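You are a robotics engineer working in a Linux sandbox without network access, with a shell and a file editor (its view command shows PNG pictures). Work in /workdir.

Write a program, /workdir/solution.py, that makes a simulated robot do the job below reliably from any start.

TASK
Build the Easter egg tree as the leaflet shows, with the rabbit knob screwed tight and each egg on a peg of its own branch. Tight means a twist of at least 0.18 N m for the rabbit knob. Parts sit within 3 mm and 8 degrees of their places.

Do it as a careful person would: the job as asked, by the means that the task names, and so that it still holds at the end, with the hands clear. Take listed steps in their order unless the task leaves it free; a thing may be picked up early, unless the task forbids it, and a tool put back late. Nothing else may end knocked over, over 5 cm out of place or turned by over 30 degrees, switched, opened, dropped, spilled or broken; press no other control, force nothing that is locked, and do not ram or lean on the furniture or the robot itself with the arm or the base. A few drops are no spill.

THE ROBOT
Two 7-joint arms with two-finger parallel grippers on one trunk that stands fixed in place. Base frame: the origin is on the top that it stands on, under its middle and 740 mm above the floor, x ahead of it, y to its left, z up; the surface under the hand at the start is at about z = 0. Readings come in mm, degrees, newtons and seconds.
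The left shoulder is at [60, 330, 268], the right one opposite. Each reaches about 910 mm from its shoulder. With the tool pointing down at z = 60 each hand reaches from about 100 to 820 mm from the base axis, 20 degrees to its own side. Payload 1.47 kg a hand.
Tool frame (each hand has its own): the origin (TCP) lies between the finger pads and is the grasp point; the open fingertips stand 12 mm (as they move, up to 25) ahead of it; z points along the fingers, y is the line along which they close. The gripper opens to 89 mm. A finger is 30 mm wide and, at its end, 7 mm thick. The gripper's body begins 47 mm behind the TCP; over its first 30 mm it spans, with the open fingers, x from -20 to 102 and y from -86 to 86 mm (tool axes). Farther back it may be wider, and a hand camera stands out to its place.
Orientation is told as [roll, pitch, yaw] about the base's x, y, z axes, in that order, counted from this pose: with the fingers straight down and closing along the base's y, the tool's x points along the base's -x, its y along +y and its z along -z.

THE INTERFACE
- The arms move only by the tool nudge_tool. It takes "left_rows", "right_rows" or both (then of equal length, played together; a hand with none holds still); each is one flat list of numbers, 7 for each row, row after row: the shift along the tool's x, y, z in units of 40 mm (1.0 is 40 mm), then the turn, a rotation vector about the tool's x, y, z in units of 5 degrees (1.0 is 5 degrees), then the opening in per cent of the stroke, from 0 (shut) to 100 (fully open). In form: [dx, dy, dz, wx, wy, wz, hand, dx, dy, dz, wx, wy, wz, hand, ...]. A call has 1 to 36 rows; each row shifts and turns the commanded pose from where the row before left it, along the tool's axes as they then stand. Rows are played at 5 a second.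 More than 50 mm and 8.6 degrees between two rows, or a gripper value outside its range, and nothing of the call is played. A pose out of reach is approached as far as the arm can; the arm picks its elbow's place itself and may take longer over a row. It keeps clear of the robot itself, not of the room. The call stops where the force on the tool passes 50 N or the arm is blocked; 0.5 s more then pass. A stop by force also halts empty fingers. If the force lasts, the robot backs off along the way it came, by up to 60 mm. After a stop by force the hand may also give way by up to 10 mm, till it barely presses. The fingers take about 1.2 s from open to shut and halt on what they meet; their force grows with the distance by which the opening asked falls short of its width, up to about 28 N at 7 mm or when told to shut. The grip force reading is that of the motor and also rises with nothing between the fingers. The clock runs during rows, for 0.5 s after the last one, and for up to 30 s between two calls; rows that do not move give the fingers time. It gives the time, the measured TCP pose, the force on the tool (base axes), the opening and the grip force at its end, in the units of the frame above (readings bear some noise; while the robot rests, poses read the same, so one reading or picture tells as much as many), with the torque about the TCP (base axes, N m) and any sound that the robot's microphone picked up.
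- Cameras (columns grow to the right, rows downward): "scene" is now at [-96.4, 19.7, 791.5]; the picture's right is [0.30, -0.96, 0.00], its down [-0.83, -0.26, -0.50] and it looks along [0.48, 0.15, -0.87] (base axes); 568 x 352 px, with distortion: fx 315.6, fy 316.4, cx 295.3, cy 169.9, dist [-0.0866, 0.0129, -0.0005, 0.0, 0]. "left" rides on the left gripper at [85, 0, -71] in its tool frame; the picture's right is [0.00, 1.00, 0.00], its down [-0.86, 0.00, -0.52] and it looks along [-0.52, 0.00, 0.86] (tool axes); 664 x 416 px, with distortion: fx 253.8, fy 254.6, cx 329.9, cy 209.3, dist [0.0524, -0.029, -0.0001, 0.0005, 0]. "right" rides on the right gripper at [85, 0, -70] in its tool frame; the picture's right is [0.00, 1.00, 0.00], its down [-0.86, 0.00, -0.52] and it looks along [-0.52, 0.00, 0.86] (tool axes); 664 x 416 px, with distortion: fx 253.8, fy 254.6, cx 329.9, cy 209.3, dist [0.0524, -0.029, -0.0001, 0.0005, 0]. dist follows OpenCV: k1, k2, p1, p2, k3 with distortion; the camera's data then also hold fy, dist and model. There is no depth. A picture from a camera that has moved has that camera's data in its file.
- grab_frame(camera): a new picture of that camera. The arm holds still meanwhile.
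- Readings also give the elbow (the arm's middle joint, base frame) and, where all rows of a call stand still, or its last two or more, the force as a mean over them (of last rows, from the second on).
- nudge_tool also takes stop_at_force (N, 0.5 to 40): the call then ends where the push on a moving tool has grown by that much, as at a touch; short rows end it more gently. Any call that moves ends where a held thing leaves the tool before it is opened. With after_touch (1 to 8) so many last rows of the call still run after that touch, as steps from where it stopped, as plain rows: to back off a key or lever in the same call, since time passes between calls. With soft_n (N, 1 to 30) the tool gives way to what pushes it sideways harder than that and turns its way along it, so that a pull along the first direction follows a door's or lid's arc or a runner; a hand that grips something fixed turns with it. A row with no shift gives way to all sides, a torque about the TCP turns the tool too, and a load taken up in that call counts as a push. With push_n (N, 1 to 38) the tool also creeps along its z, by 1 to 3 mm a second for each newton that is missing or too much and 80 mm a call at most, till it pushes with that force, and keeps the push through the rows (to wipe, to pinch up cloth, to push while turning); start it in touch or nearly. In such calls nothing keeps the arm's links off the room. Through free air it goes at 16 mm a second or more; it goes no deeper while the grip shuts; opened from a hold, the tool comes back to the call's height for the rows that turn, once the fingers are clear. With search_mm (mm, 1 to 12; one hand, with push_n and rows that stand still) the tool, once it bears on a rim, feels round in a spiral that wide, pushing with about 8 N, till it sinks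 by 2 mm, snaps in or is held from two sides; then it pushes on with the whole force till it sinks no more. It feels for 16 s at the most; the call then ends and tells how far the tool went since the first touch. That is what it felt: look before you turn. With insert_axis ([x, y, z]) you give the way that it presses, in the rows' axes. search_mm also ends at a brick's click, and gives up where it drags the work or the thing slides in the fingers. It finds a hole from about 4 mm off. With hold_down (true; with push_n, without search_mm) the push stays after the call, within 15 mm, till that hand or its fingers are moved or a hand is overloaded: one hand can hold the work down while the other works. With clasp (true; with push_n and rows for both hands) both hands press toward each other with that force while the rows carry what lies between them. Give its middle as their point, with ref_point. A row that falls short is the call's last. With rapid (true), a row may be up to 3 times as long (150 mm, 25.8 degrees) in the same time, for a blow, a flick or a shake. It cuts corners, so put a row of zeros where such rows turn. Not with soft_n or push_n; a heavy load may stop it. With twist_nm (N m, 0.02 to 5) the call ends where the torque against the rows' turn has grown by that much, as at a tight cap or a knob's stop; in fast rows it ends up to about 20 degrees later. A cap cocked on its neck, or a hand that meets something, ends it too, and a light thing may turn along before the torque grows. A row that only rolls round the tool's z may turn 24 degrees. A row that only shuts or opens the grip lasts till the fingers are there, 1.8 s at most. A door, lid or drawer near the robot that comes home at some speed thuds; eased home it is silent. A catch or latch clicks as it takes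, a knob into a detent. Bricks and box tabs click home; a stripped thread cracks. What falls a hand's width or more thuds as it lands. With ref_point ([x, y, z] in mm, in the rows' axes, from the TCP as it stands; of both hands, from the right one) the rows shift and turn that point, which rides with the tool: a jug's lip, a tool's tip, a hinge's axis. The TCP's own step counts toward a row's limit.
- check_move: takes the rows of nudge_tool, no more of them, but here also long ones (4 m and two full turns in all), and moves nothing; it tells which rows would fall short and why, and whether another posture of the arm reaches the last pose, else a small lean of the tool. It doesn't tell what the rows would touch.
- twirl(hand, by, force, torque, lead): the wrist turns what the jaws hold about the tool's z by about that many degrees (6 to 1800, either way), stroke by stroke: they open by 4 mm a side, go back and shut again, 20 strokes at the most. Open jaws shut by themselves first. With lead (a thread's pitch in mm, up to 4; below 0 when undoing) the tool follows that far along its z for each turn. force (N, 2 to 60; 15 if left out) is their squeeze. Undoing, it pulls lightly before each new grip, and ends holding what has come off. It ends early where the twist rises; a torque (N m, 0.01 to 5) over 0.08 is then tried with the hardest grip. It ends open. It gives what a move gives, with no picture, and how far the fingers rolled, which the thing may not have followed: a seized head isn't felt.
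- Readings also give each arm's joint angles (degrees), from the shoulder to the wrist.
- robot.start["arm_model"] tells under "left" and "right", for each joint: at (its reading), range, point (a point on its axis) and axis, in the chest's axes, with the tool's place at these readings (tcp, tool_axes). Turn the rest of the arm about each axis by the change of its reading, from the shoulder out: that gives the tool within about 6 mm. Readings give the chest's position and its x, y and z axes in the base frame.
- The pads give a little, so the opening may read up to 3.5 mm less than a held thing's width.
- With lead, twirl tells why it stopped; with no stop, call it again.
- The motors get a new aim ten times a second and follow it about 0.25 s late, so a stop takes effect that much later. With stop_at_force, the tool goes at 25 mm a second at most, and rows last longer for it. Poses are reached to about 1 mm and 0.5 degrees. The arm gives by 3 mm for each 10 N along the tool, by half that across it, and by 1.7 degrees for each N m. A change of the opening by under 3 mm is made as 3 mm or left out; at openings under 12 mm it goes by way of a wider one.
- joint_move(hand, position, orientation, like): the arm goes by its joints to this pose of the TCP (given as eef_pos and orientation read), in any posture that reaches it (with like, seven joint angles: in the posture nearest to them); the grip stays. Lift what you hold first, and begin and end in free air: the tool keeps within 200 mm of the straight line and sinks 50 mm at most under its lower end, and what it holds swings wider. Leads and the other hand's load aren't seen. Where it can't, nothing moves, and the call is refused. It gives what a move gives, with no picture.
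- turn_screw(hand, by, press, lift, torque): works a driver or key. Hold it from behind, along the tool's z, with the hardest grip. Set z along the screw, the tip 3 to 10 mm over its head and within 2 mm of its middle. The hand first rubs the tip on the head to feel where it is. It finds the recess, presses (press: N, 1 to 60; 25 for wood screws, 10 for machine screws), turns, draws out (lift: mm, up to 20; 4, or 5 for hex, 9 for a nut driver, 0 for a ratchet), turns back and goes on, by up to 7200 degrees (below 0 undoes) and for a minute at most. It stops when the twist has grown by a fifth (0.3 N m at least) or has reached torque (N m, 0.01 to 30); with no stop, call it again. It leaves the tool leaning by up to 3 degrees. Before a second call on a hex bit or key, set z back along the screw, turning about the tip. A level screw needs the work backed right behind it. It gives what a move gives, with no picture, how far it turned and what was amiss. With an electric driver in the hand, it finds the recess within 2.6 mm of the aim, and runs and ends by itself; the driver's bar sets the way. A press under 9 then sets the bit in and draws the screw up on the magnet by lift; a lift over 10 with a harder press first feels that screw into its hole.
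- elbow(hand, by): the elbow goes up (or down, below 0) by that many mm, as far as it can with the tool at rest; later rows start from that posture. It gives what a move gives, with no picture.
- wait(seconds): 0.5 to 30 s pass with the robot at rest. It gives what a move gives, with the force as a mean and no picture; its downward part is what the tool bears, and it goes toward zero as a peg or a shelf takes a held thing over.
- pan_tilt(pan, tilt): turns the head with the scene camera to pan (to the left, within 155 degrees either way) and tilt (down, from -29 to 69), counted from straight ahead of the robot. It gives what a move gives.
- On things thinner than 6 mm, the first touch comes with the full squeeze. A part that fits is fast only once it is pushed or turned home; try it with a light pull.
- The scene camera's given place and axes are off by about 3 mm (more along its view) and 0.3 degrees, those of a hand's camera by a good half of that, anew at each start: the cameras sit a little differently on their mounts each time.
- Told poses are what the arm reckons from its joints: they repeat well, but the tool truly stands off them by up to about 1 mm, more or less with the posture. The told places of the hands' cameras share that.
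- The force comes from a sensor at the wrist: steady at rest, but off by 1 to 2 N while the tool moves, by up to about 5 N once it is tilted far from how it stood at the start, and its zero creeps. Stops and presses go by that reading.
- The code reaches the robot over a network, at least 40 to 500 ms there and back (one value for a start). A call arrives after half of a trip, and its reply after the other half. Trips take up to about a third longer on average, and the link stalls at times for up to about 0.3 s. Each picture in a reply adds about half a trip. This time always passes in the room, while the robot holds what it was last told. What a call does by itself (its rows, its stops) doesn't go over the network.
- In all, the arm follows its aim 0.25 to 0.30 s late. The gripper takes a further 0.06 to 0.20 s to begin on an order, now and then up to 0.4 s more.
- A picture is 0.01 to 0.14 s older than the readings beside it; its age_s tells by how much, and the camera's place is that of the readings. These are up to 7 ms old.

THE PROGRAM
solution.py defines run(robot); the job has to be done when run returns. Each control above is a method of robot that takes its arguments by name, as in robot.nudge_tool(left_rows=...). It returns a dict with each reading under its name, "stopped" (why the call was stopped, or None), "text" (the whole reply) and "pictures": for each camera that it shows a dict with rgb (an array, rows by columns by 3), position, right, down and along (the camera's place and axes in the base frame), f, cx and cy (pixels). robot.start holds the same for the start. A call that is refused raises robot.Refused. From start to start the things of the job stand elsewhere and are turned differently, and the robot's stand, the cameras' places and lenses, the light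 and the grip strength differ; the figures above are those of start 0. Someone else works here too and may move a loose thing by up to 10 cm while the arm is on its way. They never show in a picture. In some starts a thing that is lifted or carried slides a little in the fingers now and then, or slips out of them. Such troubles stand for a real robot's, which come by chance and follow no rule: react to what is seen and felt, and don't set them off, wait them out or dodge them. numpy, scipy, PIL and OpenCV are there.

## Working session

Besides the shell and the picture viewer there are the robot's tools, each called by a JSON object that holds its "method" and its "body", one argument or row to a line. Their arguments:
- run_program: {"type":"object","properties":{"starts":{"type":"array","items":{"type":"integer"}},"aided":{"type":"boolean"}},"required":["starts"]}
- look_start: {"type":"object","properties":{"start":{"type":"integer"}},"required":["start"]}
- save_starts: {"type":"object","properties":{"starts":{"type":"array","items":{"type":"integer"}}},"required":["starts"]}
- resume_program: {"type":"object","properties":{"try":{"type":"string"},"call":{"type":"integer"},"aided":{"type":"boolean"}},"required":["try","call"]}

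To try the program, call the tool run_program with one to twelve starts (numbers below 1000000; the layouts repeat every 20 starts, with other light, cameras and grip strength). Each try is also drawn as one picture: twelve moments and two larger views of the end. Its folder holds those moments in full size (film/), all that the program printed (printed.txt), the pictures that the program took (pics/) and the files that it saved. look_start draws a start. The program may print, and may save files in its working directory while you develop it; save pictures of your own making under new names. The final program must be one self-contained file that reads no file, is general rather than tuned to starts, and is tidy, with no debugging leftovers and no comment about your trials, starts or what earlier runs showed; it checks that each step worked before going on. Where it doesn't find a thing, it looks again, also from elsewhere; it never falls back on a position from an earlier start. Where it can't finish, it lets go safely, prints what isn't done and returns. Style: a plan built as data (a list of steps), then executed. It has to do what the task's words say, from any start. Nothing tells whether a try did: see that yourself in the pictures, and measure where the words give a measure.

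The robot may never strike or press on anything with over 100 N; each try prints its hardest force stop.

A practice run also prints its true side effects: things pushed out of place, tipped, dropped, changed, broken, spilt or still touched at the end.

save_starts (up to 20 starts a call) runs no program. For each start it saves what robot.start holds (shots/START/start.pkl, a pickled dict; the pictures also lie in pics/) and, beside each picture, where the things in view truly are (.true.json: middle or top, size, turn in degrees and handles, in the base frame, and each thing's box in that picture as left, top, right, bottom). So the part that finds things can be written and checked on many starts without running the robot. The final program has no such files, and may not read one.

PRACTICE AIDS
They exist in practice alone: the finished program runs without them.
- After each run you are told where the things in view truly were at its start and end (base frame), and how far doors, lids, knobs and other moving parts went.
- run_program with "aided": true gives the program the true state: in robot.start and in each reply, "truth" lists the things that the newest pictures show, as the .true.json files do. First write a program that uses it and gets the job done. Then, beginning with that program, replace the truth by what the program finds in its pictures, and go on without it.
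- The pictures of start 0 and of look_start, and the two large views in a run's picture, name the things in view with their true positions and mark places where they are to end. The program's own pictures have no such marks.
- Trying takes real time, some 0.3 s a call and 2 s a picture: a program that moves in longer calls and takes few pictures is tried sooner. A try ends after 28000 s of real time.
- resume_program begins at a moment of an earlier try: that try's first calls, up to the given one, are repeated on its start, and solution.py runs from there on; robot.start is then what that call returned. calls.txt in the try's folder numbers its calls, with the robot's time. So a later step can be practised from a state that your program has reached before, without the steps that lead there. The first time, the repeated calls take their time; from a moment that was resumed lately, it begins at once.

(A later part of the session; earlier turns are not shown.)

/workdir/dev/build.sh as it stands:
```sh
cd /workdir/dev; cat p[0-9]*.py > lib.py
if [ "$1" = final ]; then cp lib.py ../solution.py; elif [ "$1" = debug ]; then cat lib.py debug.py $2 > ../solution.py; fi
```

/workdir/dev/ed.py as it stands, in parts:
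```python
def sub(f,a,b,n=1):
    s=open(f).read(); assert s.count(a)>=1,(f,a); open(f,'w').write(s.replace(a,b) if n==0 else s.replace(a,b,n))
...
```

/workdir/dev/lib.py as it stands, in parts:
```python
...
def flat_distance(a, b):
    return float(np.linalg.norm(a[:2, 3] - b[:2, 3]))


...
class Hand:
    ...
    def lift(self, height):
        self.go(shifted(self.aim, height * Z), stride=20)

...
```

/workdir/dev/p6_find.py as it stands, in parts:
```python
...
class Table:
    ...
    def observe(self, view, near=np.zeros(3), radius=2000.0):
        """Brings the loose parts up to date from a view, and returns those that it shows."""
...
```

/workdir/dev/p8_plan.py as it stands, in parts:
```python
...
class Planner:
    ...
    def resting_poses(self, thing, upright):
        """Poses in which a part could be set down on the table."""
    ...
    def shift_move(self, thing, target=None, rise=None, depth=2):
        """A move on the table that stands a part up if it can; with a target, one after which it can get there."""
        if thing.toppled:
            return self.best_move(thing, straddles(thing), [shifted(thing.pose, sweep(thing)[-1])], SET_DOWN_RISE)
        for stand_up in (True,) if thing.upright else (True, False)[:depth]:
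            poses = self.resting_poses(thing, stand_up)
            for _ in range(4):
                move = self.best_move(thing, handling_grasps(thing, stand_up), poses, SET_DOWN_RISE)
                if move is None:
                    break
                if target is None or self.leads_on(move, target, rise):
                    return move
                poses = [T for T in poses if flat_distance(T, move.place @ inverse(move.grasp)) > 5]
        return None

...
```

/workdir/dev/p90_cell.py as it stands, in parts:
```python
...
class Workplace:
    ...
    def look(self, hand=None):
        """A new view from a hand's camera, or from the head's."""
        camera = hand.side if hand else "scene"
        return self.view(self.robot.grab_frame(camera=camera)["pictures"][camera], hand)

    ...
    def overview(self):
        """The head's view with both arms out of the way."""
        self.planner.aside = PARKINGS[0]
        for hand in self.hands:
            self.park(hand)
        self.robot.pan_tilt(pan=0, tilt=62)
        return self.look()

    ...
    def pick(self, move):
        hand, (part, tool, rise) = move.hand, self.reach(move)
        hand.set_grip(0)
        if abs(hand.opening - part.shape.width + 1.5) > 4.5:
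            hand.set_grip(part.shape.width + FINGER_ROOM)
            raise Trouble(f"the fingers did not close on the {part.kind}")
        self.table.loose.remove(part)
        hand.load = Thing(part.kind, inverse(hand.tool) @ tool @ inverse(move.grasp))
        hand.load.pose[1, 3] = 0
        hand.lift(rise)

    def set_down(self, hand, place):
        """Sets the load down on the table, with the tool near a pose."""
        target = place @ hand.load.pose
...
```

```bash
cd /workdir/dev; cat p6_find.py p4_hand.py
```

```text
# ---------------------------------------------------------------- finding things

LEAFLET_WIDTH, LEAFLET_LENGTH, LEAFLET_LEAN = 420.0, 305.0, 30.0
# The leaflet stands in the middle of the table's far side; these are counted from its foot.
TABLE_LOW, TABLE_HIGH, WALL = np.array([-560.0, -620.0]), np.array([203.0, 620.0]), 208.0
FARTHEST = 1660.0
MAST_BOXES = [box((-52, -52, 0), (52, 52, 110)), box((-120, -28, 110), (30, 28, 390))]

Sighting = namedtuple("Sighting", "thing support colour contrast share")


def find_leaflet(views):
    """The place on the table of the middle of the leaflet's lower edge: a bright sheet on a darker ground."""
    half, slope = LEAFLET_WIDTH / 2, turn((0, LEAFLET_LEAN, 0))
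    rim = [((0, y, 6), -Z) for y in np.linspace(-half + 10, half - 10, 16)]
    rim += [((0, side * half, z), side * Y) for side in (-1, 1) for z in np.linspace(15, 130, 8)]
    places = np.array([(x, y, 0.0) for x in range(400, 700, 5) for y in range(-250, 400, 5)])
    score = np.zeros(len(places))
    for view in views:
        inner, outer = (view.project(places[:, None] + np.array([p + step * n for p, n in rim]) @ slope.T)
                        for step in (-5, 8))
        seen = ((inner > 0) & (inner < view.size - 1)).all(-1)
        step = view.sample(view.light, inner) - view.sample(view.light, outer)
        score += ((np.clip(step, -0.2, 0.6) - 0.1) * seen).sum(1)
    return places[score.argmax()] if score.max() > 6 else None


def table_tone(view):
    grid = np.array([(x, y, 0.0) for x in np.linspace(130, 480, 16) for y in np.linspace(-430, 430, 36)])
    return np.median(view.sample(view.chroma, view.project(grid[view.shows(grid)])), axis=0)


def lying(shape, position, direction):
    """The pose of a round part that lies on its side at a position on the ground, its top toward a heading."""
    middle = np.add(position, (0, 0, shape.width / 2))
    return spun(direction, middle) @ pose(axes=turn((0, 90, 0))) @ pose((0, 0, -shape.middle))


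def rolled(flat, roll):
    """The pose of a branch that has rolled over from a flat pose: onto its side, or farther onto its pegs."""
    return flat @ pose((0, 0, 14.3), turn((roll, 0, 0))) @ pose((0, 0, -BRANCH_THICKNESS / 2))


def foot_guess(view, mask):
    """The pose at which the foot's plate takes in the most white within a mask, and leaves the least round it."""
    grid = np.stack(np.meshgrid(np.arange(0, 800, 4), np.arange(-700, 700, 4), PLATE_TOP - 5), -1)[:, :, 0]
    white = view.sample(view.tone("white") * mask, view.project(grid))
    offsets = np.stack(np.meshgrid(np.arange(-140, 141, 4), np.arange(-140, 141, 4), 0), -1)[:, :, 0]
    gaps = box_gaps(offsets, [(spun(degrees), SHAPES["foot"].boxes[0][1]) for degrees in range(0, 180, 4)])
    scores = np.array([cv2.filter2D(white, -1, (gap < 0) - 2.0 * ((gap > 8) & (gap < 28))) for gap in gaps])
    k, row, column = np.unravel_index(scores.argmax(), scores.shape)
    return spun(4 * k, grid[row, column] * (1, 1, 0))


def guesses(view, shape, pixels, ground):
    """Poses of the shape that a patch of its colour may stand for, the likeliest first."""
    spots = view.on_level(pixels, ground + shape.middle)[:, :2]
    centre, sides, direction = cv2.minAreaRect(spots.astype(np.float32))
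    if shape.family == "branch":
        length, width = 2 * shape.boxes[0][1][:2]
        fits = -25 < max(sides) - length < 30 and min(sides) > 0.4 * width
        flat = spun(direction + 90 * (sides[1] > sides[0]), (*centre, ground))
        return [flat, *(rolled(flat, roll) for roll in (90, -90, 135, -135))] if fits else []
    if max(sides) > 150 or min(sides) < 0.45 * shape.width:
        return []
    centre = np.r_[view.on_level(pixels.mean(0, keepdims=True), ground + shape.middle)[0, :2], ground]
    axis = heading(np.linalg.eigh(np.cov(spots.T))[1][:, 1])
    on_side = [lying(shape, centre, axis + k) for k in (0, 180, 90, 270)]
    return [*on_side, pose(centre)] if shape.family == "knob" else [pose(centre), *on_side]


def measure(thing, view, other_boxes, reach=10.0):
    """Fits a thing that rests on level ground to one view."""
    shape = thing.shape
    spin = 8 if shape.spins is not ALL_ROUND else 0 if thing.upright else 25
    sigma = np.array([reach, reach, 0, 0, 0, spin], float)
    found = fit(view, thing.pose, shape, sigma, other_boxes, reach)
    seen = Thing(thing.kind, found.pose, float(np.sum((view.eye - thing.middle) ** 2) / view.eye[2]))
    return Sighting(seen, found.support, *colour_match(view, found.pose, shape, other_boxes))


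def whole_branch(view, branch, other_boxes):
    """Whether the view shows both ends of the branch and, if it lies flat, the hole half way between them."""
    half = BRANCH_LENGTHS[branch.kind] / 2
    beyond, middle = (apply(branch.pose, [(x, 0, BRANCH_THICKNESS) for x in along])
                      for along in ((-half - 9, half + 9), (0, -15, 15)))
    hole, *wood = view.sample(view.light, view.project(middle))
    ends = view.shows(beyond, other_boxes) & (view.sample(view.tone("green"), view.project(beyond)) < 0.5)
    return ends.all() and (hole < min(wood) - 0.12 or not branch.upright)


def ears_shown(view, knob, pixels):
    """How surely a patch shows ears beside the knob's body, at the end where they belong."""
    body, ears = (covers(view, [b], pixels) for b in knob.boxes)
    return min(1.0, 12 * (ears & ~body).mean())


def pegs_shown(view, branch):
    """How surely there is bare wood where the branch's pegs belong."""
    pegs = apply(branch.pose, [(end * peg_reach(branch.kind), 0, z) for end in (1, -1) for z in (18, 22)])
    return view.sample(view.tone("wood"), view.project(pegs)).mean()


def covers(view, boxes, pixels):
    """Which of the pixels lie on the boxes as the view shows them."""
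    if not boxes or not pixels.size:
        return np.zeros(len(pixels), bool)
    margin = 2 + 1 / view.pixels_per_mm(boxes[0][0][:3, 3])
    return crosses(view.eye + 2000 * view.rays(pixels), view.eye, [(middle, half + margin) for middle, half in boxes])


def patches(view, pixels, boxes=(), bridge=1):
    """The patches that some pixels make beside the boxes, the largest first; gaps of `bridge` pixels are closed."""
    pixels = pixels[~covers(view, boxes, pixels)]
    mask = np.zeros(view.light.shape, np.uint8)
    mask[pixels[:, 1], pixels[:, 0]] = 1
    for operation, size in ((cv2.MORPH_OPEN, 3), (cv2.MORPH_CLOSE, bridge)):
        mask = cv2.morphologyEx(mask, operation, np.ones((size, size), np.uint8))
    _, labels, stats, _ = cv2.connectedComponentsWithStats(mask, connectivity=4)
    large = [label for label, area in enumerate(stats[:, cv2.CC_STAT_AREA]) if label and area >= 25]
    return sorted((np.argwhere(labels == label)[:, ::-1] for label in large), key=len, reverse=True)


def convincing(seen, support=0.45):
    return seen.support > support and seen.contrast > 0.45


def identify(view, tone, pixels, ground, other_boxes, expected):
    """The part that explains a patch of colour best, if any does and enough of it shows.

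    Agreeing with an earlier view counts in favour; a part that has fallen over needs stronger signs.
    """
    trials = []
    for region in (pixels, *(pixels[covers(view, old.boxes, pixels)] for old in expected)):
        trials = trials or [Thing(kind, T) for kind, shape in SHAPES.items() if shape.tone == tone and kind != "foot"
                            for T in guesses(view, shape, region, ground)]
    best, best_score = None, 0.0
    for trial in (*expected, *trials):
        seen, family = measure(trial, view, other_boxes), trial.shape.family
        familiar = any(alike(old, seen.thing) for old in expected)
        fallen = family != "knob" and not trial.upright
        if not convincing(seen, 0.65 if fallen and not familiar else 0.45):
            continue
        score = (seen.support + seen.contrast + 2 * covers(view, seen.thing.boxes, pixels[::4]).mean() + 0.3 * familiar
                 - fallen * (0.1 + seen.thing.distance / 1000))
        if family == "knob":
            score += 0.6 * ears_shown(view, seen.thing, pixels) - 0.1 * trial.upright
        elif family == "branch":
            score += 0.5 * pegs_shown(view, seen.thing) - 0.4
        if score > best_score:
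            best, best_score = seen, score
        if score > 3.6 and family != "knob":
            break
    if best and tone == "green":
        return best if best.share >= 0.8 and whole_branch(view, best.thing, other_boxes) else None
    return best if best and best.share >= 0.6 else None


class Table:
    """What is known of the table: the leaflet, the foot, the parts built onto it and the loose parts.

    `ghosts` are parts that seemed to be there from afar, but were not on a closer look.
    """

    def __init__(self, leaflet):
        self.leaflet = leaflet
        half = LEAFLET_WIDTH / 2 + 4
        self.fixtures = [*moved_boxes(pose(leaflet, turn((0, LEAFLET_LEAN, 0))),
                                      [box((-3, -half, -60), (140, half, LEAFLET_LENGTH + 4))]),
                         box((leaflet[0] + WALL, -2000, -100), (leaflet[0] + WALL + 500, 2000, 1500))]
        self.foot, self.built, self.loose, self.ghosts = None, {}, [], []

    @property
    def tree(self):
        return [self.foot, *self.built.values()] if self.foot else []

    def things(self, but=None):
        return [thing for thing in (*self.tree, *self.loose) if thing is not but]

    def boxes(self, but=None):
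        return [self.fixtures[0], *(b for thing in self.things(but) for b in thing.boxes)]

    def tree_boxes(self, tone):
        """The boxes of the post, and of what else on the tree has that colour."""
        post = self.foot.boxes[1:] if self.foot else []
        return [*(b for thing in self.tree if thing.shape.tone == tone for b in thing.boxes), *post]

    def inset(self, points):
        """How far inside the table's edges the points lie."""
        offset = np.asarray(points)[..., :2] - self.leaflet[:2]
        return np.minimum(offset - TABLE_LOW, TABLE_HIGH - offset).min(-1)

    def ground(self, point):
        """The height of what a part at this point would rest on: the foot's plate or the table."""
        return PLATE_TOP if self.foot and box_gaps(point * (1, 1, 0) + Z, self.foot.boxes[:1])[0] < 0 else 0.0

    def move_tree(self, foot):
        """Takes a new measurement of the foot, and the parts built onto it along with it."""
        found = foot.pose if angle(foot.pose[:3, 0], self.foot.pose[:3, 0]) < 90 else foot.pose @ spun(180)
        for thing in self.built.values():
            thing.pose = found @ inverse(self.foot.pose) @ thing.pose
        self.foot.pose, self.foot.distance = found, foot.distance

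    def carrier(self, place):
        return next(thing for thing in self.built.values() if thing.kind == place.on)

    def target(self, place):
        if place.on:
            return self.carrier(place).pose @ pose((place.end * peg_reach(place.on), 0, place.height))
        return self.foot.pose @ spun(place.turn, (0, 0, place.height))

    def add(self, place):
        self.built[place] = Thing(place.kind, self.target(place))

    def forget(self, thing):
        self.loose = [other for other in self.loose if other is not thing]
        self.ghosts.append(thing)

    def impossible(self, thing):
        """Whether a part would have to be inside the foot, or lie inside a standing part."""
        solid = self.tree[:1] if thing.upright else [other for other in self.things(but=thing) if other.upright]
        return any(overlap(thing, other) for other in solid)

    def neighbours(self, things):
        """The loose parts that lie close to these, the closest first."""
        others = [other for other in self.loose if other not in things]
        gaps = [min(gap_between(other, thing) for thing in things) for other in others]
        return [others[k] for k in np.argsort(gaps) if gaps[k] < 60]

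    def open_ground(self, view):
        """The mask of the pixels that look onto the table's top with no fixture or arm before it."""
        grid = np.dstack(np.meshgrid(*(np.arange(1.5, length, 4) for length in view.size)))
        spots = view.on_level(grid.reshape(-1, 2), 18)
        free = (self.inset(spots) > 5) & view.shows(spots, self.fixtures[:1], margin=2)
        return cv2.resize(free.reshape(grid.shape[:2]).astype(np.uint8), view.size, interpolation=cv2.INTER_NEAREST)

    def observe_foot(self, view, ground):
        """Brings the foot up to date from a view; the parts built onto it hide some of it."""
        shape = SHAPES["foot"]
        if self.foot:
            riding = [b for thing in self.built.values() for b in moved_boxes(inverse(self.foot.pose), thing.boxes)]
            shape = shape._replace(boxes=shape.boxes + riding)
            seen = measure(Thing("foot", self.foot.pose, shape=shape), view, self.fixtures[:1])
            if convincing(seen) and seen.share > 0.8 and seen.thing.distance < self.foot.distance:
                self.move_tree(seen.thing)
            if convincing(seen) or seen.share < 0.4:
                return
        seen = measure(Thing("foot", foot_guess(view, ground), shape=shape), view, self.fixtures[:1])
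        if convincing(seen) and seen.share > 0.8:
            self.foot = self.foot or seen.thing
            self.move_tree(seen.thing)

    def sightings(self, view, ground, near, radius):
        """The loose parts that a view shows on the open ground, within a radius of a point."""
        found = []
        for tone in (*EGG_COLOURS, "green", "white", "wood"):
            pixels, bridge = np.argwhere(ground & (view.tone(tone) > 0.5))[:, ::-1], 7 if tone in EGG_COLOURS else 1
            queue = patches(view, pixels, self.tree_boxes(tone), bridge)
            for patch in queue:
                sample = patch[::1 + len(patch) // 600].astype(float)
                middle = view.on_level(sample, 18).mean(0)
                if len(patch) < 200 * view.pixels_per_mm(middle) ** 2 or np.linalg.norm((middle - near)[:2]) > radius:
                    continue
                screens = [self.fixtures[0], *(b for thing in (*self.tree, *found) for b in thing.boxes)]
                expected = [thing for thing in self.loose
                            if thing.shape.tone == tone and covers(view, thing.boxes, sample).mean() > 0.15]
                level = self.ground(view.on_level(sample, PLATE_TOP + 12).mean(0))
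                seen = identify(view, tone, sample, level, screens, expected)
                if seen and seen.thing.distance < FARTHEST:
                    found.append(seen.thing)
                    queue += patches(view, patch, seen.thing.boxes, bridge)
        return [thing for thing in found
                if not any(alike(ghost, thing) and thing.distance > ghost.distance - 50 for ghost in self.ghosts)]

    def observe(self, view, near=np.zeros(3), radius=2000.0):
        """Brings the loose parts up to date from a view, and returns those that it shows."""
        shown, ground = [], self.open_ground(view)
        self.observe_foot(view, ground)
        for thing in self.sightings(view, ground, near, radius):
            same = [old for old in self.loose if old.shape.tone == thing.shape.tone and overlap(old, thing)]
            self.ghosts += [old for old in same if old.distance > thing.distance + 100 and not alike(old, thing)]
            if same and thing.distance > same[0].distance + 100 and alike(same[0], thing):
                thing = same[0]
            self.loose = [old for old in self.loose if old not in same] + [thing]
            shown.append(thing)
        self.loose = [thing for thing in self.loose if not self.impossible(thing)]
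        for thing in [t for t in self.loose if t not in shown and np.linalg.norm((t.middle - near)[:2]) < radius]:
            seen = measure(thing, view, self.boxes(but=thing))
            if seen.share > 0.4 and convincing(seen, 0.5):
                if seen.thing.distance < thing.distance + 100:
                    thing.pose, thing.distance = seen.thing.pose, seen.thing.distance
                shown.append(thing)
            elif seen.share > 0.5 and seen.contrast < 0.25:
                self.loose.remove(thing)
        return shown


def gap_between(a, b):
    return (cdist(a.balls[:, :3], b.balls[:, :3]) - a.balls[:, 3:] - b.balls[:, 3]).min()


def overlap(a, b):
    """Whether two measurements put their parts in the same space."""
    return gap_between(a, b) < -7


def alike(a, b):
    """Whether two measurements agree, as well as they can from where they were taken."""
    return (a.kind == b.kind and angle(a.pose[:3, 2], b.pose[:3, 2]) < 20
            and np.linalg.norm((a.middle - b.middle)[:2]) < 2 + 0.015 * max(a.distance, b.distance))


# ---------------------------------------------------------------- the gripper

FULL_OPENING = 88.8
CAMERA_PLACE = (85.0, 0.0, -71.0)


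def fingertip(opening):
    """How far the fingertips stand ahead of the TCP; they swing on 55 mm links."""
    return 12 + 55 * (math.sqrt(1 - (0.645 - (FULL_OPENING - opening) / 110) ** 2) - 0.764)


def finger_boxes(opening, margin=0.0):
    """Fingers and their links, in the tool's frame."""
    half, tip = opening / 2, fingertip(opening)
    spans = [((-15, half, tip - 40), (15, half + 7, tip)), ((-12, half, tip - 42), (12, half + 12.5, tip - 8)),
             ((-13, min(half - 3, 14), -50), (13, half + 16, tip - 36 - 0.09 * opening)),
             ((-8, half, -62 - 0.25 * opening), (8, min(half + 50, 87), tip - 50 - 0.05 * opening))]
    boxes = [box(np.multiply(low, (1, side, 1)), np.multiply(high, (1, side, 1)))
             for low, high in spans for side in (-1, 1)]
    return [(middle, half_size + margin) for middle, half_size in boxes]


BODY_BOXES = [box((-21, -52, -62), (21, 52, -47)), box((-26, -52, -90), (26, 52, -62)),
              box((-38, -50, -190), (38, 50, -90)), box((-57, -16, -113), (-30, 16, -79))]
CAMERA_BOXES = [(pose((93, 0, -82), turn((0, -31, 0))), np.array([14.0, 15.0, 13.0])),
                (pose((60, 0, -104), turn((0, -31, 0))), np.array([30.0, 6.0, 6.0]))]
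HAND_BALLS = np.array([(0, 0, -15, 75), (0, 0, -100, 75), (85, 0, -85, 50)])

# Straight edges of the fully open finger that stand out against the room, as the hand's camera sees them.
FINGER_EDGES = [((-13.94, 44.4, -12.1), (-13.94, 44.4, 8.9)), ((-12.2, 44.4, 10.43), (10.8, 44.4, 10.43)),
                ((15.42, 52.02, 10.4), (15.42, 52.02, 4.9)), ((15.42, 46.7, 10.43), (15.42, 50.0, 10.43)),
                ((15.42, 52.75, -2.1), (15.42, 52.75, -20.1))]


def match_fingers(view, T, opening, reach):
    """The dark-to-light steps near the edges of the open fingers, with the tool at pose T."""
    points, normals = [], []
    for side, (a, b) in itertools.product((-1, 1), FINGER_EDGES):
        line = (np.linspace(a, b, 4 + int(math.dist(a, b) / 2)) + (0, (opening - FULL_OPENING) / 2, 0)) * (1, side, 1)
        ends = view.project(apply(T, [line[0], line[-1], (0, 47 * side, 2)]))
        normal = unit(ends[1] - ends[0])[::-1] * (1, -1)
        points.append(line)
        normals.append(np.tile(normal * np.sign(normal @ (ends[0] - ends[2])), (len(line), 1)))
    points, normals = np.concatenate(points), np.concatenate(normals)
    pixels = view.project(apply(T, points))
    if reach > 3:
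        pads = view.project(apply(T, [(x, y, 0) for x in (-6, 0, 6) for y in (-44, 44)]))
        dark = np.clip((np.median(view.sample(view.light, pads)) + 0.75 - view.light) / 0.6, 0, 1)
        offsets, weights = colour_edges(view, pixels, normals, dark, reach, 9)
    else:
        offsets, weights = sharp_edges(view, pixels, normals, reach)
    return Match(points, pixels + offsets[:, None] * normals, normals, weights, reach)


def calibrate(view, tool, opening):
    """The true pose of a hand's camera in the tool's frame, found from the open fingers.

    The told place is least sure along the line of sight, so the search begins at several places.
    """
    own, told = view.seen_from(view.camera), inverse(view.camera) @ tool
    sigma, pivot = np.array([1.3, 1.3, 3.0, 0.12, 0.12, 0.12]), inverse(told)[:3, 3]
    fits = [Fit(shifted(told, by), 0.0, 0) for by in itertools.product((0, 3, -3), (0, 3, -3), (0, 4, -4, 8, -8))]
    for reach in (6, 4, 2.5, 1.5, 1.5):
        fits = [settle(own, T, told, [match_fingers(own, T, opening, reach)], sigma, pivot) for T, _, _ in fits]
    return inverse(max(fits, key=lambda found: found.support).pose)
```

```bash
cd /workdir/dev; cat p7_robot.py p5_arm.py
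```

```text
# ---------------------------------------------------------------- driving an arm

FINGER_ROOM = 15.0
EMPTY_GRIP = 18.0
# The flange of an arm and the plugs behind it, counted from the table under the shoulder.
BASE_BOXES = [box((-72, -72, 0), (72, 72, 25)), box((-120, -35, 0), (0, 35, 75))]


class Trouble(Exception):
    """Something went wrong that calls for a new look and another attempt."""


def nearest_on(path, T):
    """The pose on a path that lies nearest to T."""
    poses = [pose(a[:3, 3] + share * (b[:3, 3] - a[:3, 3]), turn(share * turn_between(a, b)) @ a[:3, :3])
             for a, b in itertools.pairwise(path) for share in np.linspace(0, 1, 9)]
    return min(poses, key=lambda P: separation(P, T))


class Hand:
    """One arm with its gripper and camera.

    `tool` is the measured pose and `aim` the commanded one; `load` is the held part, posed in the tool's frame.
    """

    def __init__(self, robot, side):
        start = robot.start
        self.robot, self.side = robot, side
        self.chain = Chain(start["arm_model"][side], pose(start["chest position"], np.array(start["chest axes"]).T))
        self.read(start)
        self.aim, self.grip, self.load = self.tool, FULL_OPENING, None
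        self.mount = calibrate(View(start["pictures"][side]), self.tool, self.opening)

    def read(self, reply):
        value = {name: reply[f"{self.side}_{name}"]
                 for name in ("eef_pos", "orientation", "joint angles", "gripper_width", "force")}
        axes = Rotation.from_euler("xyz", value["orientation"], degrees=True).as_matrix() @ DOWN
        self.tool = pose(value["eef_pos"], axes)
        self.joints, self.opening = np.array(value["joint angles"]), value["gripper_width"]
        self.force = np.array(value["force"])

    def call(self, name, **arguments):
        try:
            reply = getattr(self.robot, name)(**arguments)
        except self.robot.Refused as refusal:
            raise Trouble(f"{name} was refused: {refusal}") from None
        self.read(reply)
        return reply

    def rows(self, path):
        rows = []
        for a, b in itertools.pairwise([self.aim, *path]):
            step = inverse(a) @ b
            rows.append([*step[:3, 3] / 40, *turn_between(np.eye(4), step) / 5, 100 * self.grip / FULL_OPENING])
        return np.array(rows)

    def play(self, path, **options):
        """Plays a path; gives the reason if it was stopped."""
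        for k in range(0, len(path), 36):
            part = path[k:k + 36]
            reply = self.call("nudge_tool", **{self.side + "_rows": self.rows(part).ravel().tolist()}, **options)
            if reply["stopped"]:
                self.aim = nearest_on([self.aim, *part], self.tool)
                return reply["stopped"]
            self.aim = part[-1]
        return None

    def travel(self, path):
        """Plays a path through free air and comes to rest at its end."""
        stopped = self.play([*path, path[-1]])
        self.check_load()
        if stopped or separation(self.tool, path[-1]) > 6:
            self.aim = self.tool
            raise Trouble(f"the {self.side} hand did not arrive: {stopped or 'out of reach'}")

    def go(self, *waypoints, stride=36.0):
        self.travel(self.chain.path([self.aim, *waypoints], stride))

    def lift(self, height):
        self.go(shifted(self.aim, height * Z), stride=20)

    def feel(self, legs, force):
        """Moves gently along (pose, stride) legs, making up for the arm's lag; tells whether it touched something."""
        path = [self.aim]
        for goal, stride in legs:
            trimmed = pose(goal[:3, 3] + (self.aim[:3, 3] - self.tool[:3, 3]) * (1, 1, 0),
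                           turn(turn_between(self.tool, self.aim)) @ goal[:3, :3])
            path += self.chain.path([path[-1], trimmed], stride)
        stopped = self.play(path[1:], stop_at_force=force)
        self.check_load()
        return stopped is not None

    def swing(self, goal, posture):
        """Takes the empty hand by its joints to a pose high above everything."""
        orientation = Rotation.from_matrix(goal[:3, :3] @ DOWN).as_euler("xyz", degrees=True)
        self.call("joint_move", hand=self.side, position=goal[:3, 3].tolist(), orientation=orientation.tolist(),
                  like=posture.tolist())
        self.aim = self.tool
        if separation(self.tool, goal) > 10:
            raise Trouble(f"the {self.side} arm did not swing round")

        self.grip = opening
        self.play([self.aim, self.aim])

    def twirl(self, degrees, torque):
        """One stroke of the wrist on a screw with a pitch of 1 mm; tells whether the twist rose to the torque."""
        reply = self.call("twirl", hand=self.side, by=degrees, force=20, torque=torque, lead=1.0)
        self.aim = self.tool
        return "rose to the torque" in reply["text"]

    def twist(self, degrees, torque, push):
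        """Slowly turns what lies between the fingers, pressing it down; tells whether the twist rose to the torque."""
        opening = self.grip
        self.set_grip(0)
        stopped = self.play([self.aim @ spun(max(turned, 0)) for turned in range(-4, degrees, 4)],
                            push_n=push, twist_nm=torque)
        self.aim = self.tool
        self.set_grip(opening)
        return "torque" in (stopped or "")

    def check_load(self):
        if self.load and self.opening < EMPTY_GRIP:
            part = self.let_go()
            raise Trouble(f"the {part.kind} slipped out of the {self.side} hand")

    def let_go(self):
        """Opens the fingers a little, and gives the part where it was held."""
        part, self.load = Thing(self.load.kind, self.tool @ self.load.pose, 300), None
        self.set_grip(part.shape.width + FINGER_ROOM)
        return part

    def holding_at(self, target):
        """The nearest tool pose that puts the load at the target."""
        part = self.tool @ self.load.pose
        axis = np.cross(part[:3, 2], target[:3, 2])
        axes = turn(unit(axis) * angle(part[:3, 2], target[:3, 2])) @ part[:3, :3]
        if self.load.shape.spins is not ALL_ROUND:
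            axes = min((target[:3, :3], (target @ spun(180))[:3, :3]), key=lambda R: angle(R[:, 0], part[:3, 0]))
        return pose(target[:3, 3], axes) @ inverse(self.load.pose)

    def boxes(self):
        return [*hand_boxes(self.opening), *self.load.boxes] if self.load else hand_boxes(self.grip)

    def screens(self, own_camera):
        """Boxes round the arm, where they may hide things from a camera."""
        links = np.r_[self.chain.column_balls()[1::2], self.chain.resting_balls(self.joints)[:-2]] - (0, 0, 0, 17)
        hand = [*finger_boxes(self.opening, 1.0), *BODY_BOXES, *([] if own_camera else CAMERA_BOXES)]
        base = moved_boxes(pose(self.chain.shoulder * (1, 1, 0)), BASE_BOXES)
        return [*base, *(box(b[:3] - 0.8 * b[3], b[:3] + 0.8 * b[3]) for b in links), *moved_boxes(self.tool, hand)]


# ---------------------------------------------------------------- the arms' geometry

def tool_pose(position, facing, lean=0.0):
    """The tool with its camera toward the heading `facing`; a lean above 0 tips the hand toward the camera."""
    return pose(position, turn((0, 0, facing)) @ turn((0, lean, 0)) * (1, -1, -1))


def facing_of(T):
    return heading(T[:3, 1]) + 90


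def lean_of(T):
    return math.degrees(math.atan2(-T[2, 0], -T[2, 2]))


class Chain:
    """The joints of one arm. The methods take many postures at once, as rows of angles."""

    def __init__(self, model, chest):
        self.points = apply(chest, model["point"])
        self.axes = unit(np.array(model["axis"]) @ chest[:3, :3].T)
        self.rest = np.array(model["at"])
        self.rest_tool = chest @ pose(model["tcp"], nearest_rotation(model["tool_axes"]).T)
        self.low, self.high = np.array(model["range"]).T
        self.shoulder, self.sense = self.points[0], np.sign(self.axes[0, 2])
        self.twists = np.zeros((7, 4, 4))
        self.twists[:, :3, :3] = np.cross(np.eye(3), self.axes[:, None])
        self.twists[:, :3, 3] = np.cross(self.points, self.axes)

    def forward(self, joints):
        """The tool's pose, and a point on each joint's axis with its direction."""
        a = np.radians(joints - self.rest).T[..., None, None]
        twists = self.twists[:, None]
        steps = np.eye(4) + np.sin(a) * twists + (1 - np.cos(a)) * (twists @ twists)
        links = np.stack(list(itertools.accumulate(steps, np.matmul)), 1)
        points = (links[..., :3, :3] @ self.points[..., None])[..., 0] + links[..., :3, 3]
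        return links[:, -1] @ self.rest_tool, points, (links[..., :3, :3] @ self.axes[..., None])[..., 0]

    def toward(self, joints, targets, rounds):
        """The postures that reach the targets by the least turning of joints, and whether they do."""
        for _ in range(rounds):
            tool, points, axes = self.forward(joints)
            jacobian = np.concatenate([np.cross(axes, tool[:, None, :3, 3] - points) / 1000, axes], -1)
            swing = Rotation.from_matrix(targets[:, :3, :3] @ tool[:, :3, :3].swapaxes(1, 2)).as_rotvec()
            miss = np.c_[(targets[:, :3, 3] - tool[:, :3, 3]) / 1000, swing]
            pull = np.linalg.solve(jacobian.swapaxes(1, 2) @ jacobian + 1e-5 * np.eye(6), miss[..., None])
            step = np.degrees(jacobian @ pull)[..., 0]
            joints = joints + step * np.minimum(1, 25 / (np.abs(step).max(1, keepdims=True) + 1e-9))
        return joints, np.abs(step).max(1) < 1.5

    def plain(self, targets, swivel=0.0):
        """The postures at the targets with the elbow up, or swung aside by `swivel`."""
        seeds = []
        for T in targets:
            azimuth = self.polar(shifted(T, -200 * T[:3, 2]))[1]
            roll = wrapped(facing_of(T) - azimuth)
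            seeds.append([self.sense * azimuth - swivel, 0, swivel, 120, 0, 60, -self.sense * roll])
        return self.toward(np.array(seeds), np.array(targets), 14)

    def follow(self, joints, path):
        """The postures that the arm passes on a path, or None if it cannot keep to it."""
        postures = [np.asarray(joints, float)]
        for T in path:
            joints, reached = self.toward(postures[-1][None], T[None], 2)
            if not reached[0] or self.slack(joints)[0] < 0 or np.abs(joints[0] - postures[-1]).max() > 22:
                return None
            postures.append(joints[0])
        return np.array(postures)

    def slack(self, joints):
        """How many degrees are left before a joint comes near its stop or the arm near full stretch."""
        return np.minimum(np.minimum(joints - self.low, self.high - joints).min(-1) - 5, joints[..., 3] - 32)

    def polar(self, T):
        """A tool pose as distance and azimuth from the shoulder, height, facing from that azimuth, and lean."""
        offset = T[:2, 3] - self.shoulder[:2]
        return np.array([np.linalg.norm(offset), heading(offset), T[2, 3], wrapped(facing_of(T) - heading(offset)),
                         lean_of(T)])

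    def from_polar(self, distance, azimuth, height, roll, lean):
        position = apply(spun(azimuth, (*self.shoulder[:2], 0)), (distance, 0, height))
        return tool_pose(position, azimuth + roll, lean)

    def path(self, waypoints, stride=36.0):
        """Poses through the waypoints, a stride apart at most, that swing round the shoulder."""
        poses = []
        for a, b in itertools.pairwise(waypoints):
            start, end = self.polar(a), self.polar(b)
            change = end - start
            if abs(change[3]) > 330:
                change[3] = wrapped(change[3])
            length = math.hypot(change[0], change[2], math.radians(change[1]) * max(start[0], end[0]))
            count = math.ceil(max(length, 4.6 * math.hypot(change[1] + change[3], change[4])) / stride)
            poses += [self.from_polar(*(start + change * k / count)) for k in range(1, count)] + [b]
        return poses

    def balls(self, joints):
        """Balls that cover the links from the upper arm to the wrist."""
        _, points, _ = self.forward(joints)
        spans = [(0, 2, 0.5, 72), (0, 2, 0.8, 72), (2, 3, 0.5, 92), (3, 4, 0.25, 72), (3, 4, 0.5, 64), (3, 4, 0.75, 60),
                 (4, 5, 0, 62)]
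        balls = [np.c_[points[:, a] + share * (points[:, b] - points[:, a]), np.full(len(points), radius)]
                 for a, b, share, radius in spans]
        tool = self.forward(joints)[0]
        balls += [np.c_[tool[:, :3, 3] - back * tool[:, :3, 2], np.full(len(points), 46)] for back in (190, 245)]
        return np.stack(balls, 1)

    def column_balls(self):
        """Balls that cover the arm's foot and column, with the room that the robot keeps round them."""
        return np.array([(*self.shoulder[:2], z, 67) for z in np.linspace(10, self.shoulder[2], 9)])

    def resting_balls(self, joints):
        """Balls that cover the shoulder's housing and the links, with the room that the robot keeps round them."""
        axis = self.forward(joints[None])[2][0, 1] * self.sense
        housing = [(*(self.shoulder + out * axis + up * Z), 68) for out, up in ((35, 0), (70, 0), (60, 60), (25, 90))]
        return np.r_[housing, self.balls(joints[None])[0] + (0, 0, 0, 20)]


def hand_boxes(opening):
    return [*finger_boxes(opening), *BODY_BOXES, *CAMERA_BOXES]


class Obstacles:
    """What a hand has to keep clear of: balls, large boxes and the table."""

    def __init__(self, balls, boxes):
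        self.balls, self.boxes = np.concatenate([np.zeros((0, 4)), *balls]), boxes

    def gaps(self, tools, boxes):
        """For each box riding on the tool, its least distance from anything over these poses."""
        tools, points = np.array(tools), corners(boxes)
        local = (self.balls[:, :3] - tools[:, None, :3, 3]) @ tools[:, :3, :3]
        radii = np.broadcast_to(self.balls[:, 3], local.shape[:2])
        outside = np.maximum(points.min((0, 1)) - local, local - points.max((0, 1))).max(-1)
        near = outside - radii < 30
        gaps = (box_gaps(local[near], boxes) - radii[near]).min(1, initial=30)
        points = points[:, None] @ tools[:, :3, :3].swapaxes(1, 2) + tools[:, None, :3, 3]
        return np.minimum(gaps, np.minimum(box_gaps(points, self.boxes).min(0), points[..., 2] + 1).min((1, 2)))

    def arm_gap(self, chain, postures):
        """For each posture, the least distance of the arm's links from anything but its own base."""
        links = chain.balls(postures)
        others = self.balls[np.linalg.norm(self.balls[:, :2] - chain.shoulder[:2], axis=1) > 60]
        apart = cdist(links[..., :3].reshape(-1, 3), others[:, :3]) - others[:, 3]
        gaps = np.minimum(apart.min(1).reshape(links.shape[:2]), box_gaps(links[..., :3], self.boxes).min(0))
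        return (np.minimum(gaps, links[..., 2]) - links[..., 3]).min(1)
```

```bash
cd /workdir/dev; cat ed.py; cat debug.py; cat t_reg.py; cat pl.sh; ls /workdir/runs | tail -30
```

```text
def sub(f,a,b,n=1):
    s=open(f).read(); assert s.count(a)>=1,(f,a); open(f,'w').write(s.replace(a,b) if n==0 else s.replace(a,b,n))
def between(f,a,b,new):
    s=open(f).read(); i=s.index(a); j=s.index(b,i) if b else len(s); open(f,'w').write(s[:i]+new+s[j:])


# ================= DEBUG LAYER (development only)
import time, pickle
from PIL import Image
np.set_printoptions(suppress=True, precision=2, linewidth=200)
DBG = {"n": 0, "last": None, "truth": [], "t": 0, "fit": None}
def _show(T): return np.r_[T[:3, 3], Rotation.from_matrix(T[:3, :3]).as_euler("xyz", degrees=True)]
class _Spy:
    def __init__(s, robot): s._r = robot; s.start = robot.start; s.Refused = robot.Refused
    def __getattr__(s, name):
        def f(**kw):
            DBG["n"] += 1
            try: r = getattr(s._r, name)(**kw)
            except s._r.Refused as e:
                print("  #%d %s REFUSED %s" % (DBG["n"], name, e)); raise
            DBG["t"] = r.get("t", DBG["t"])
            if name == "grab_frame": DBG["pic"] = DBG["n"]; DBG["truth"] = r.get("truth") or []; print("  #%d picture %s" % (DBG["n"], kw["camera"])); return r
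            if name == "check_move": print("  #%d check" % DBG["n"], r["text"][:200]); return r
            side = kw.get("hand") or ("left" if "left_rows" in kw else "right")
            n = len(kw.get(side + "_rows", [])) // 7
            extra = [l for l in r["text"].split("\n") if not l.startswith(("left_", "right_", "chest", "head", "t:", "left joints allow", "right joints allow")) and l.strip()]
            extra = " | ".join(extra).replace("the force on the tool changed by as much as was asked; the commanded pose now lies on the row's line, as far along as the tool got", "TOUCH")
            print("  #%d t=%.0f %s %s n=%d %s p=%s o=%s F=%s M=%s w=%s q=%s %s" % (DBG["n"], r["t"], name[:5], side[0], n, {k: v for k, v in kw.items() if k not in ("hand", "position", "orientation", "like") and "rows" not in k} or "",
                  r[side + "_eef_pos"], r[side + "_orientation"], r[side + "_force"], r[side + "_moment"], r[side + "_gripper_width"], [round(x) for x in r[side + "_joint angles"]], extra[:400]))
            if extra and "TOUCH" not in extra: print("* #%d %s" % (DBG["n"], extra[:260]))
            return r
        return f
def _wrap(cls, name, before=None, after=None):
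    f = getattr(cls, name)
    def g(*a, **k):
        if before: before(*a, **k)
        r = f(*a, **k)
        if after: after(r, *a, **k)
        return r
    setattr(cls, name, g)
def _overlay(view, items, tag):
    S = 2
    im = cv2.resize((255 * (view.rgb / 255) ** .8).astype(np.uint8), None, fx=S, fy=S, interpolation=cv2.INTER_CUBIC)
    for T, shape, boxes in items:
        for p in shape.pieces:
            if not p.sharp: continue
            pts, n, sh = visible_outline(view, T, p, [*boxes, *([] if shape.spins is ALL_ROUND else [(m, h - .8) for m, h in moved_boxes(T, shape.boxes)])])
            for (u, v) in view.project(pts): cv2.circle(im, (int(((u + .5) * S - .5) * 16), int(((v + .5) * S - .5) * 16)), 10, (255, 0, 0), -1, cv2.LINE_AA, 4)
    Image.fromarray(im).rotate(180 if view.focal[0] < 290 else 0).save("d%03d_%s.jpg" % (DBG.get("pic", 0), tag), quality=85)
def _near(kind, p):
    c = [t for t in DBG["truth"] if kind.split()[0] + " " in t["name"] + " " and kind.split()[-1] in t["name"]]
    return min(c, key=lambda t: np.linalg.norm(t["centre"] - p)) if c else None
def _fitnote(): return "none" if DBG["fit"] is None else "s=%.2f n=%d k=%d" % (DBG["fit"].support, DBG["fit"].count, DBG["k"])
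_best_fit = best_fit
def best_fit(fits, *a):
    DBG["k"] = 0
    def counted():
        for f in fits: DBG["k"] += 1; yield f
    DBG["fit"] = _best_fit(counted(), *a); return DBG["fit"]
def _before_load(b, hand, view): DBG["load0"] = hand.load.pose.copy()
def _after_load(r, b, hand, view):
    tool = hand.tool; T = tool @ hand.load.pose
    c = apply(T, (0, 0, hand.load.shape.height / 2)); t = _near(hand.load.kind, c)
    d = np.r_[hand.load.pose[:3, 3] - DBG["load0"][:3, 3], turn_between(DBG["load0"], hand.load.pose)]
    print(" L #%d load" % DBG["n"], _fitnote(), "moved", d.round(1), "err", None if t is None else ((c - t["centre"]) @ spun(facing_of(tool))[:3, :3]).round(1), None if t is None else "tilt %s vs %.1f" % (t["tilt"], angle(T[:3, 2], Z)))
    _overlay(view, [(T, hand.load.shape, b.table.boxes())], "load")
def _after_refine(r, b, thing, view, *a, **k):
    t = _near(thing.kind, thing.middle)
    print(" R #%d" % DBG["n"], thing.kind, _fitnote(), *([] if r is None else ["moved", (r[:2, 3] - thing.pose[:2, 3]).round(1), round(wrapped(heading(r[:3, 0]) - heading(thing.pose[:3, 0])), 1)]),
          *([] if r is None or t is None else ["err", (r[:2, 3] - t["centre"][:2]).round(1), round((heading(r[:3, 0]) - t["yaw"] + 90) % 180 - 90, 1)]))
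    _overlay(view, [(DBG["fit"].pose if DBG["fit"] else thing.pose, thing.shape, b.table.boxes(but=thing) + [x for h in b.hands if h.load for x in moved_boxes(h.tool, h.load.boxes)])], thing.kind.split()[0])
def _after_in_place(r, b, place, view):
    print(" C #%d" % DBG["n"], place.kind, _fitnote(), "colour %.2f contrast %.2f share %.2f dz %.1f" % (r.colour, r.contrast, r.share, r.thing.pose[2, 3] - b.table.target(place)[2, 3]))
    if view.focal[0] < 290: _overlay(view, [(r.thing.pose, r.thing.shape, b.table.boxes(but=b.table.built.get(place)))], "in")
def _after_observe(r, tb, view, *a):
    print("   seen", "; ".join("%s %.1f %.1f%s" % (t.kind, *t.middle[:2], "" if t.upright else " lying") for t in r))
def _before_approach(b, m):
    print(" PICK #%d t=%.0f" % (DBG["n"], DBG["t"]), m.thing.kind, m.thing.middle.round(), f"{m.hand.side} c={m.cost:.1f} off={m.grasp[0,3]:.0f} lean={lean_of(m.grasp):.0f} roll={m.hand.chain.polar(m.pick)[3]:.0f}>{m.hand.chain.polar(m.place)[3]:.0f} J3={m.posture[2]:.0f} aside={m.aside} to", m.place[:3, 3].round())
def _dumps(tb): return dict(foot=tb.foot and (tb.foot.pose.copy(), tb.foot.distance), built=[(tuple(p), t.pose.copy()) for p, t in tb.built.items()], loose=[(t.kind, t.pose.copy(), t.distance) for t in tb.loose], ghosts=[(t.kind, t.pose.copy(), t.distance) for t in tb.ghosts])
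def _after_look(v, b, hand=None):
    if b.table: pickle.dump(dict(camera=v.camera, tool=hand.tool if hand else None, screens=v.screens, tone=v.table_tone, side=hand.side if hand else "scene", load=(hand.load.kind, hand.load.pose) if hand and hand.load else None,
                     leaflet=b.table.leaflet, things=[(t.kind, t.pose, t in b.table.loose) for t in b.table.things()], table=_dumps(b.table), truth=DBG["truth"]), open("v%03d.pkl" % DBG["pic"], "wb"))
def _after_line_up(r, *a): DBG["seat"] = r
def _after_slide(r, b, h, *a):
    R = spun(facing_of(h.tool))[:3, :3]; print(" D #%d" % DBG["n"], "home" if r[0] < SEATINGS[h.load.shape.family][1] else "CATCH", ((h.tool - DBG["seat"])[:3, 3] @ R).round(1), (r[1] @ R).round(1)[:2] if DBG["touch"] else "free")
def _after_feel(r, h, *a): DBG["touch"] = r
def _after_play(r, h, *a, **k): print("      lag", h.tool[:3, 3] - h.aim[:3, 3], turn_between(h.aim, h.tool))
_wrap(Workplace, "measure_load", _before_load, _after_load)
_wrap(Workplace, "refined", None, _after_refine)
_wrap(Builder, "in_place", None, _after_in_place)
_wrap(Builder, "slide_down", None, _after_slide)
_wrap(Builder, "line_up", None, _after_line_up)
_wrap(Hand, "feel", None, _after_feel)
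_wrap(Table, "observe", None, _after_observe)
_wrap(Workplace, "approach", _before_approach)
_wrap(Hand, "play", None, _after_play)
_wrap(Workplace, "look", None, _after_look)
class _P(pickle.Pickler):
    def persistent_id(s, o): return "robot" if isinstance(o, _Spy) else None
def _saver(name):
    def save(b, *a):
        with open("state%03d.pkl" % DBG["n"], "wb") as f: _P(f).dump((b, name))
        print(" STATE", DBG["n"], name)
    return save
for _name in ("site_foot", "make_room", "put_on", "screw_on", "inspect", "recover"): _wrap(Builder, _name, _saver(_name))
def _resume(robot, folder, n):
    class U(pickle.Unpickler):
        def persistent_load(s, k): return robot
        def find_class(s, m, name): return globals()[name] if name in ("Builder", "Hand", "Chain", "Table", "Planner", "Thing", "Shape", "Piece", "View", "Move", "Step", "Place", "Grasp", "Obstacles") else super().find_class(m, name)
    b, name = U(open(f"/workdir/runs/{folder}/state{n:03d}.pkl", "rb")).load(); DBG["n"] = n
    for t in [*b.table.things(), *(h.load for h in b.hands if h.load)]: t.shape = SHAPES[t.kind]
    b.plan = PLAN; b.__dict__.setdefault("wound", 0)
    for h in b.hands:
        if "correction" in h.__dict__: h.mount = h.mount @ h.__dict__.pop("correction")
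    if name == "recover": b.recover(next(s for s in b.plan if s not in b.done))
    return b
_run = run
def run(robot):
    import contextlib, io, sys, types
    sys.modules.setdefault(__name__, types.ModuleType(__name__)).__dict__.update(globals())
    t0 = time.process_time()
    with open("log.txt", "w", buffering=1) as f:
        try:
            with contextlib.redirect_stdout(f): _run(_Spy(robot))
        finally:
            lines = open("log.txt").read().split("\n")
            print("\n".join(l[:200] for l in lines if l and not l.startswith((" ", "Done", "* "))))
            print(sum(l.startswith("Done") for l in lines), "steps done; t=%.0f cpu=%.0f" % (DBG["t"], time.process_time() - t0))
"""python3 t_reg.py pattern tones out: sightings in all saved views against what was known"""
from t_slide import *
import multiprocessing as mp
def table_of(d):
    tb=Table(d['leaflet'])
    for i,(k,T,l) in enumerate(d['things']):
        if k=='foot': tb.foot=Thing(k,T,300)
        elif l: tb.loose.append(Thing(k,T,300))
        else: tb.built[i]=Thing(k,T)
    return tb
NAME={'egg tree foot':'foot','wooden bead':'bead'}
kind_of=lambda n:NAME.get(n,n.replace(' peg',''))
def one(f):
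    run=f.rsplit('/',1)[0];n=int(f.split('/')[-1][1:4]);v,d=vload(run,n)
    if d['load'] or not any(l for k,T,l in d['things']): return []
    tb=table_of(d);out=[];tag=f'{run[-11:]}:{n} {d["side"][0]}'
    v.screens=v.screens+[b for y in (330,-330) for b in moved_boxes(pose((60,y,0)),BASE_BOXES)]
    col=tb.open_ground(v);f0=tb.foot and tb.foot.pose.copy()
    if tb.foot:
        tb.observe_foot(v,col)
        if separation(f0,tb.foot.pose)>4: out.append((tag,'foot',f'MOVED {separation(f0,tb.foot.pose):.0f}',0))
    found=tb.sightings(v,col,np.zeros(3),2000)
    truth=[t for t in d['truth'] if t['centre'][2]<35]
    for x in found:
        if x.kind=='foot' or tb.impossible(x): continue
        c=[t for t in truth if kind_of(t['name'])==x.kind and np.linalg.norm(x.middle[:2]-t['centre'][:2])<30]
        k=[o for o in tb.loose if o.kind==x.kind and np.linalg.norm(x.middle-o.middle)<30]
        if c:
            up=c[0]['tilt']<20;e=np.linalg.norm(apply(x.pose,(0,0,x.shape.height/2))[:2]-c[0]['centre'][:2])
            out.append((tag,x.kind,'ok' if up==x.upright and e<4+x.distance/80 else f'WRONG up={x.upright} e={e:.0f}',round(x.distance)))
        elif k: out.append((tag,x.kind,'ok' if k[0].upright==x.upright else f'DIFFERS up={x.upright}',round(x.distance)))
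        else: out.append((tag,x.kind,f'EXTRA {x.middle.round()} up={x.upright}',round(x.distance)))
    for o in tb.loose:
        dist=np.sum((v.eye-o.middle)**2)/v.eye[2]
        if not any(x.kind==o.kind and np.linalg.norm(x.middle-o.middle)<30 for x in found) and v.shows(corners(o.boxes).reshape(-1,3),tb.boxes(but=o)).mean()>.9:
            out.append((tag,o.kind,'MISS' if dist>400 else 'NEARMISS',round(dist)))
    return out
if __name__=='__main__':
    fs=sorted(f for p in sys.argv[1].split(',') for f in glob.glob(f'/workdir/runs/{p}*/v*.pkl'))
    with mp.Pool(2) as p: R=[r for rs in p.map(one,fs,8) for r in rs]
    open(sys.argv[2],'w').write('\n'.join(' '.join(map(str,r)) for r in R)+'\n')
    print(len(fs),sorted(Counter((r[1].split()[-1],r[2].split()[0]) for r in R).items()))
cd /workdir/dev; sh build.sh; export OMP_NUM_THREADS=1 OPENBLAS_NUM_THREADS=1
timeout 560 python3 t_plan.py 0 1 2 3 4 5 6 7 8 9 > plan_a.txt 2>&1 &
timeout 560 python3 t_plan.py 10 11 12 13 14 15 16 17 18 19 > plan_b.txt 2>&1; wait
cat plan_a.txt plan_b.txt | sed 's/rabbit //; s/ aside=60//; s/J3=-\?0 //; s/\.\]/]/g; s/\. / /g'
021_start28
021_start31
023_start22
023_start25
023_start26
023_start27
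023_start29
023_start30
026_start32
026_start33
026_start34
026_start35
026_start36
026_start37
026_start38
026_start39
026_start42
027_start43
027_start44
027_start45
027_start46
027_start47
027_start48
027_start49
027_start50
027_start51
027_start59
030_start47
030_start48
030_start59
```

```bash
cd /workdir/dev; mkdir -p old7; cp p[0-9]*.py old7/; cat > /tmp/e.py <<'EOF'
from ed import *
sub('p6_find.py','for roll in (90, -90, 135, -135))]','for roll in (90, -90, 125, -125))]')
sub('p90_cell.py','''        hand.lift(rise)
        self.table.observe(self.look(hand))

    def shift(''','''        hand.lift(rise)
        self.table.observe(self.overview())

    def shift(''')
sub('p8_plan.py','''            poses = self.resting_poses(thing, stand_up)
            for _ in range(4):''','''            poses = [T for T in self.resting_poses(thing, stand_up)
                     if stand_up != thing.upright or flat_distance(T, thing.pose) > 60]
            for _ in range(4):''')
EOF
PYTHONPATH=.:$PYTHONPATH python3 /tmp/e.py; sh build.sh; awk 'length>120 {print FILENAME": "FNR}' p[0-9]*.py; export OMP_NUM_THREADS=1 OPENBLAS_NUM_THREADS=1; nproc; time timeout 560 python3 t_reg.py 020,021 reg2.txt; python3 - <<'EOF'
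from collections import Counter
for f in ('reg1.txt','reg2.txt'):
    R=[l.split() for l in open(f) if l.strip()]
    print(f,len(R),Counter(next(w for w in l if w in('ok','WRONG','DIFFERS','EXTRA','MISS','NEARMISS','MOVED')) for l in R))
EOF
```

```text
1
417 [(('bead', 'MISS'), 1), (('bead', 'ok'), 176), (('branch', 'MISS'), 10), (('branch', 'NEARMISS'), 1), (('branch', 'ok'), 138), (('egg', 'EXTRA'), 1), (('egg', 'MISS'), 7), (('egg', 'WRONG'), 1), (('egg', 'ok'), 788), (('foot', 'MOVED'), 2), (('knob', 'EXTRA'), 3), (('knob', 'MISS'), 2), (('knob', 'NEARMISS'), 3), (('knob', 'ok'), 94)]
reg1.txt 1227 Counter({'ok': 1195, 'MISS': 22, 'NEARMISS': 4, 'EXTRA': 3, 'MOVED': 2, 'WRONG': 1})
reg2.txt 1227 Counter({'ok': 1196, 'MISS': 20, 'EXTRA': 4, 'NEARMISS': 4, 'MOVED': 2, 'WRONG': 1})
real	1m57.808s
user	3m37.115s
sys	0m11.729s
```

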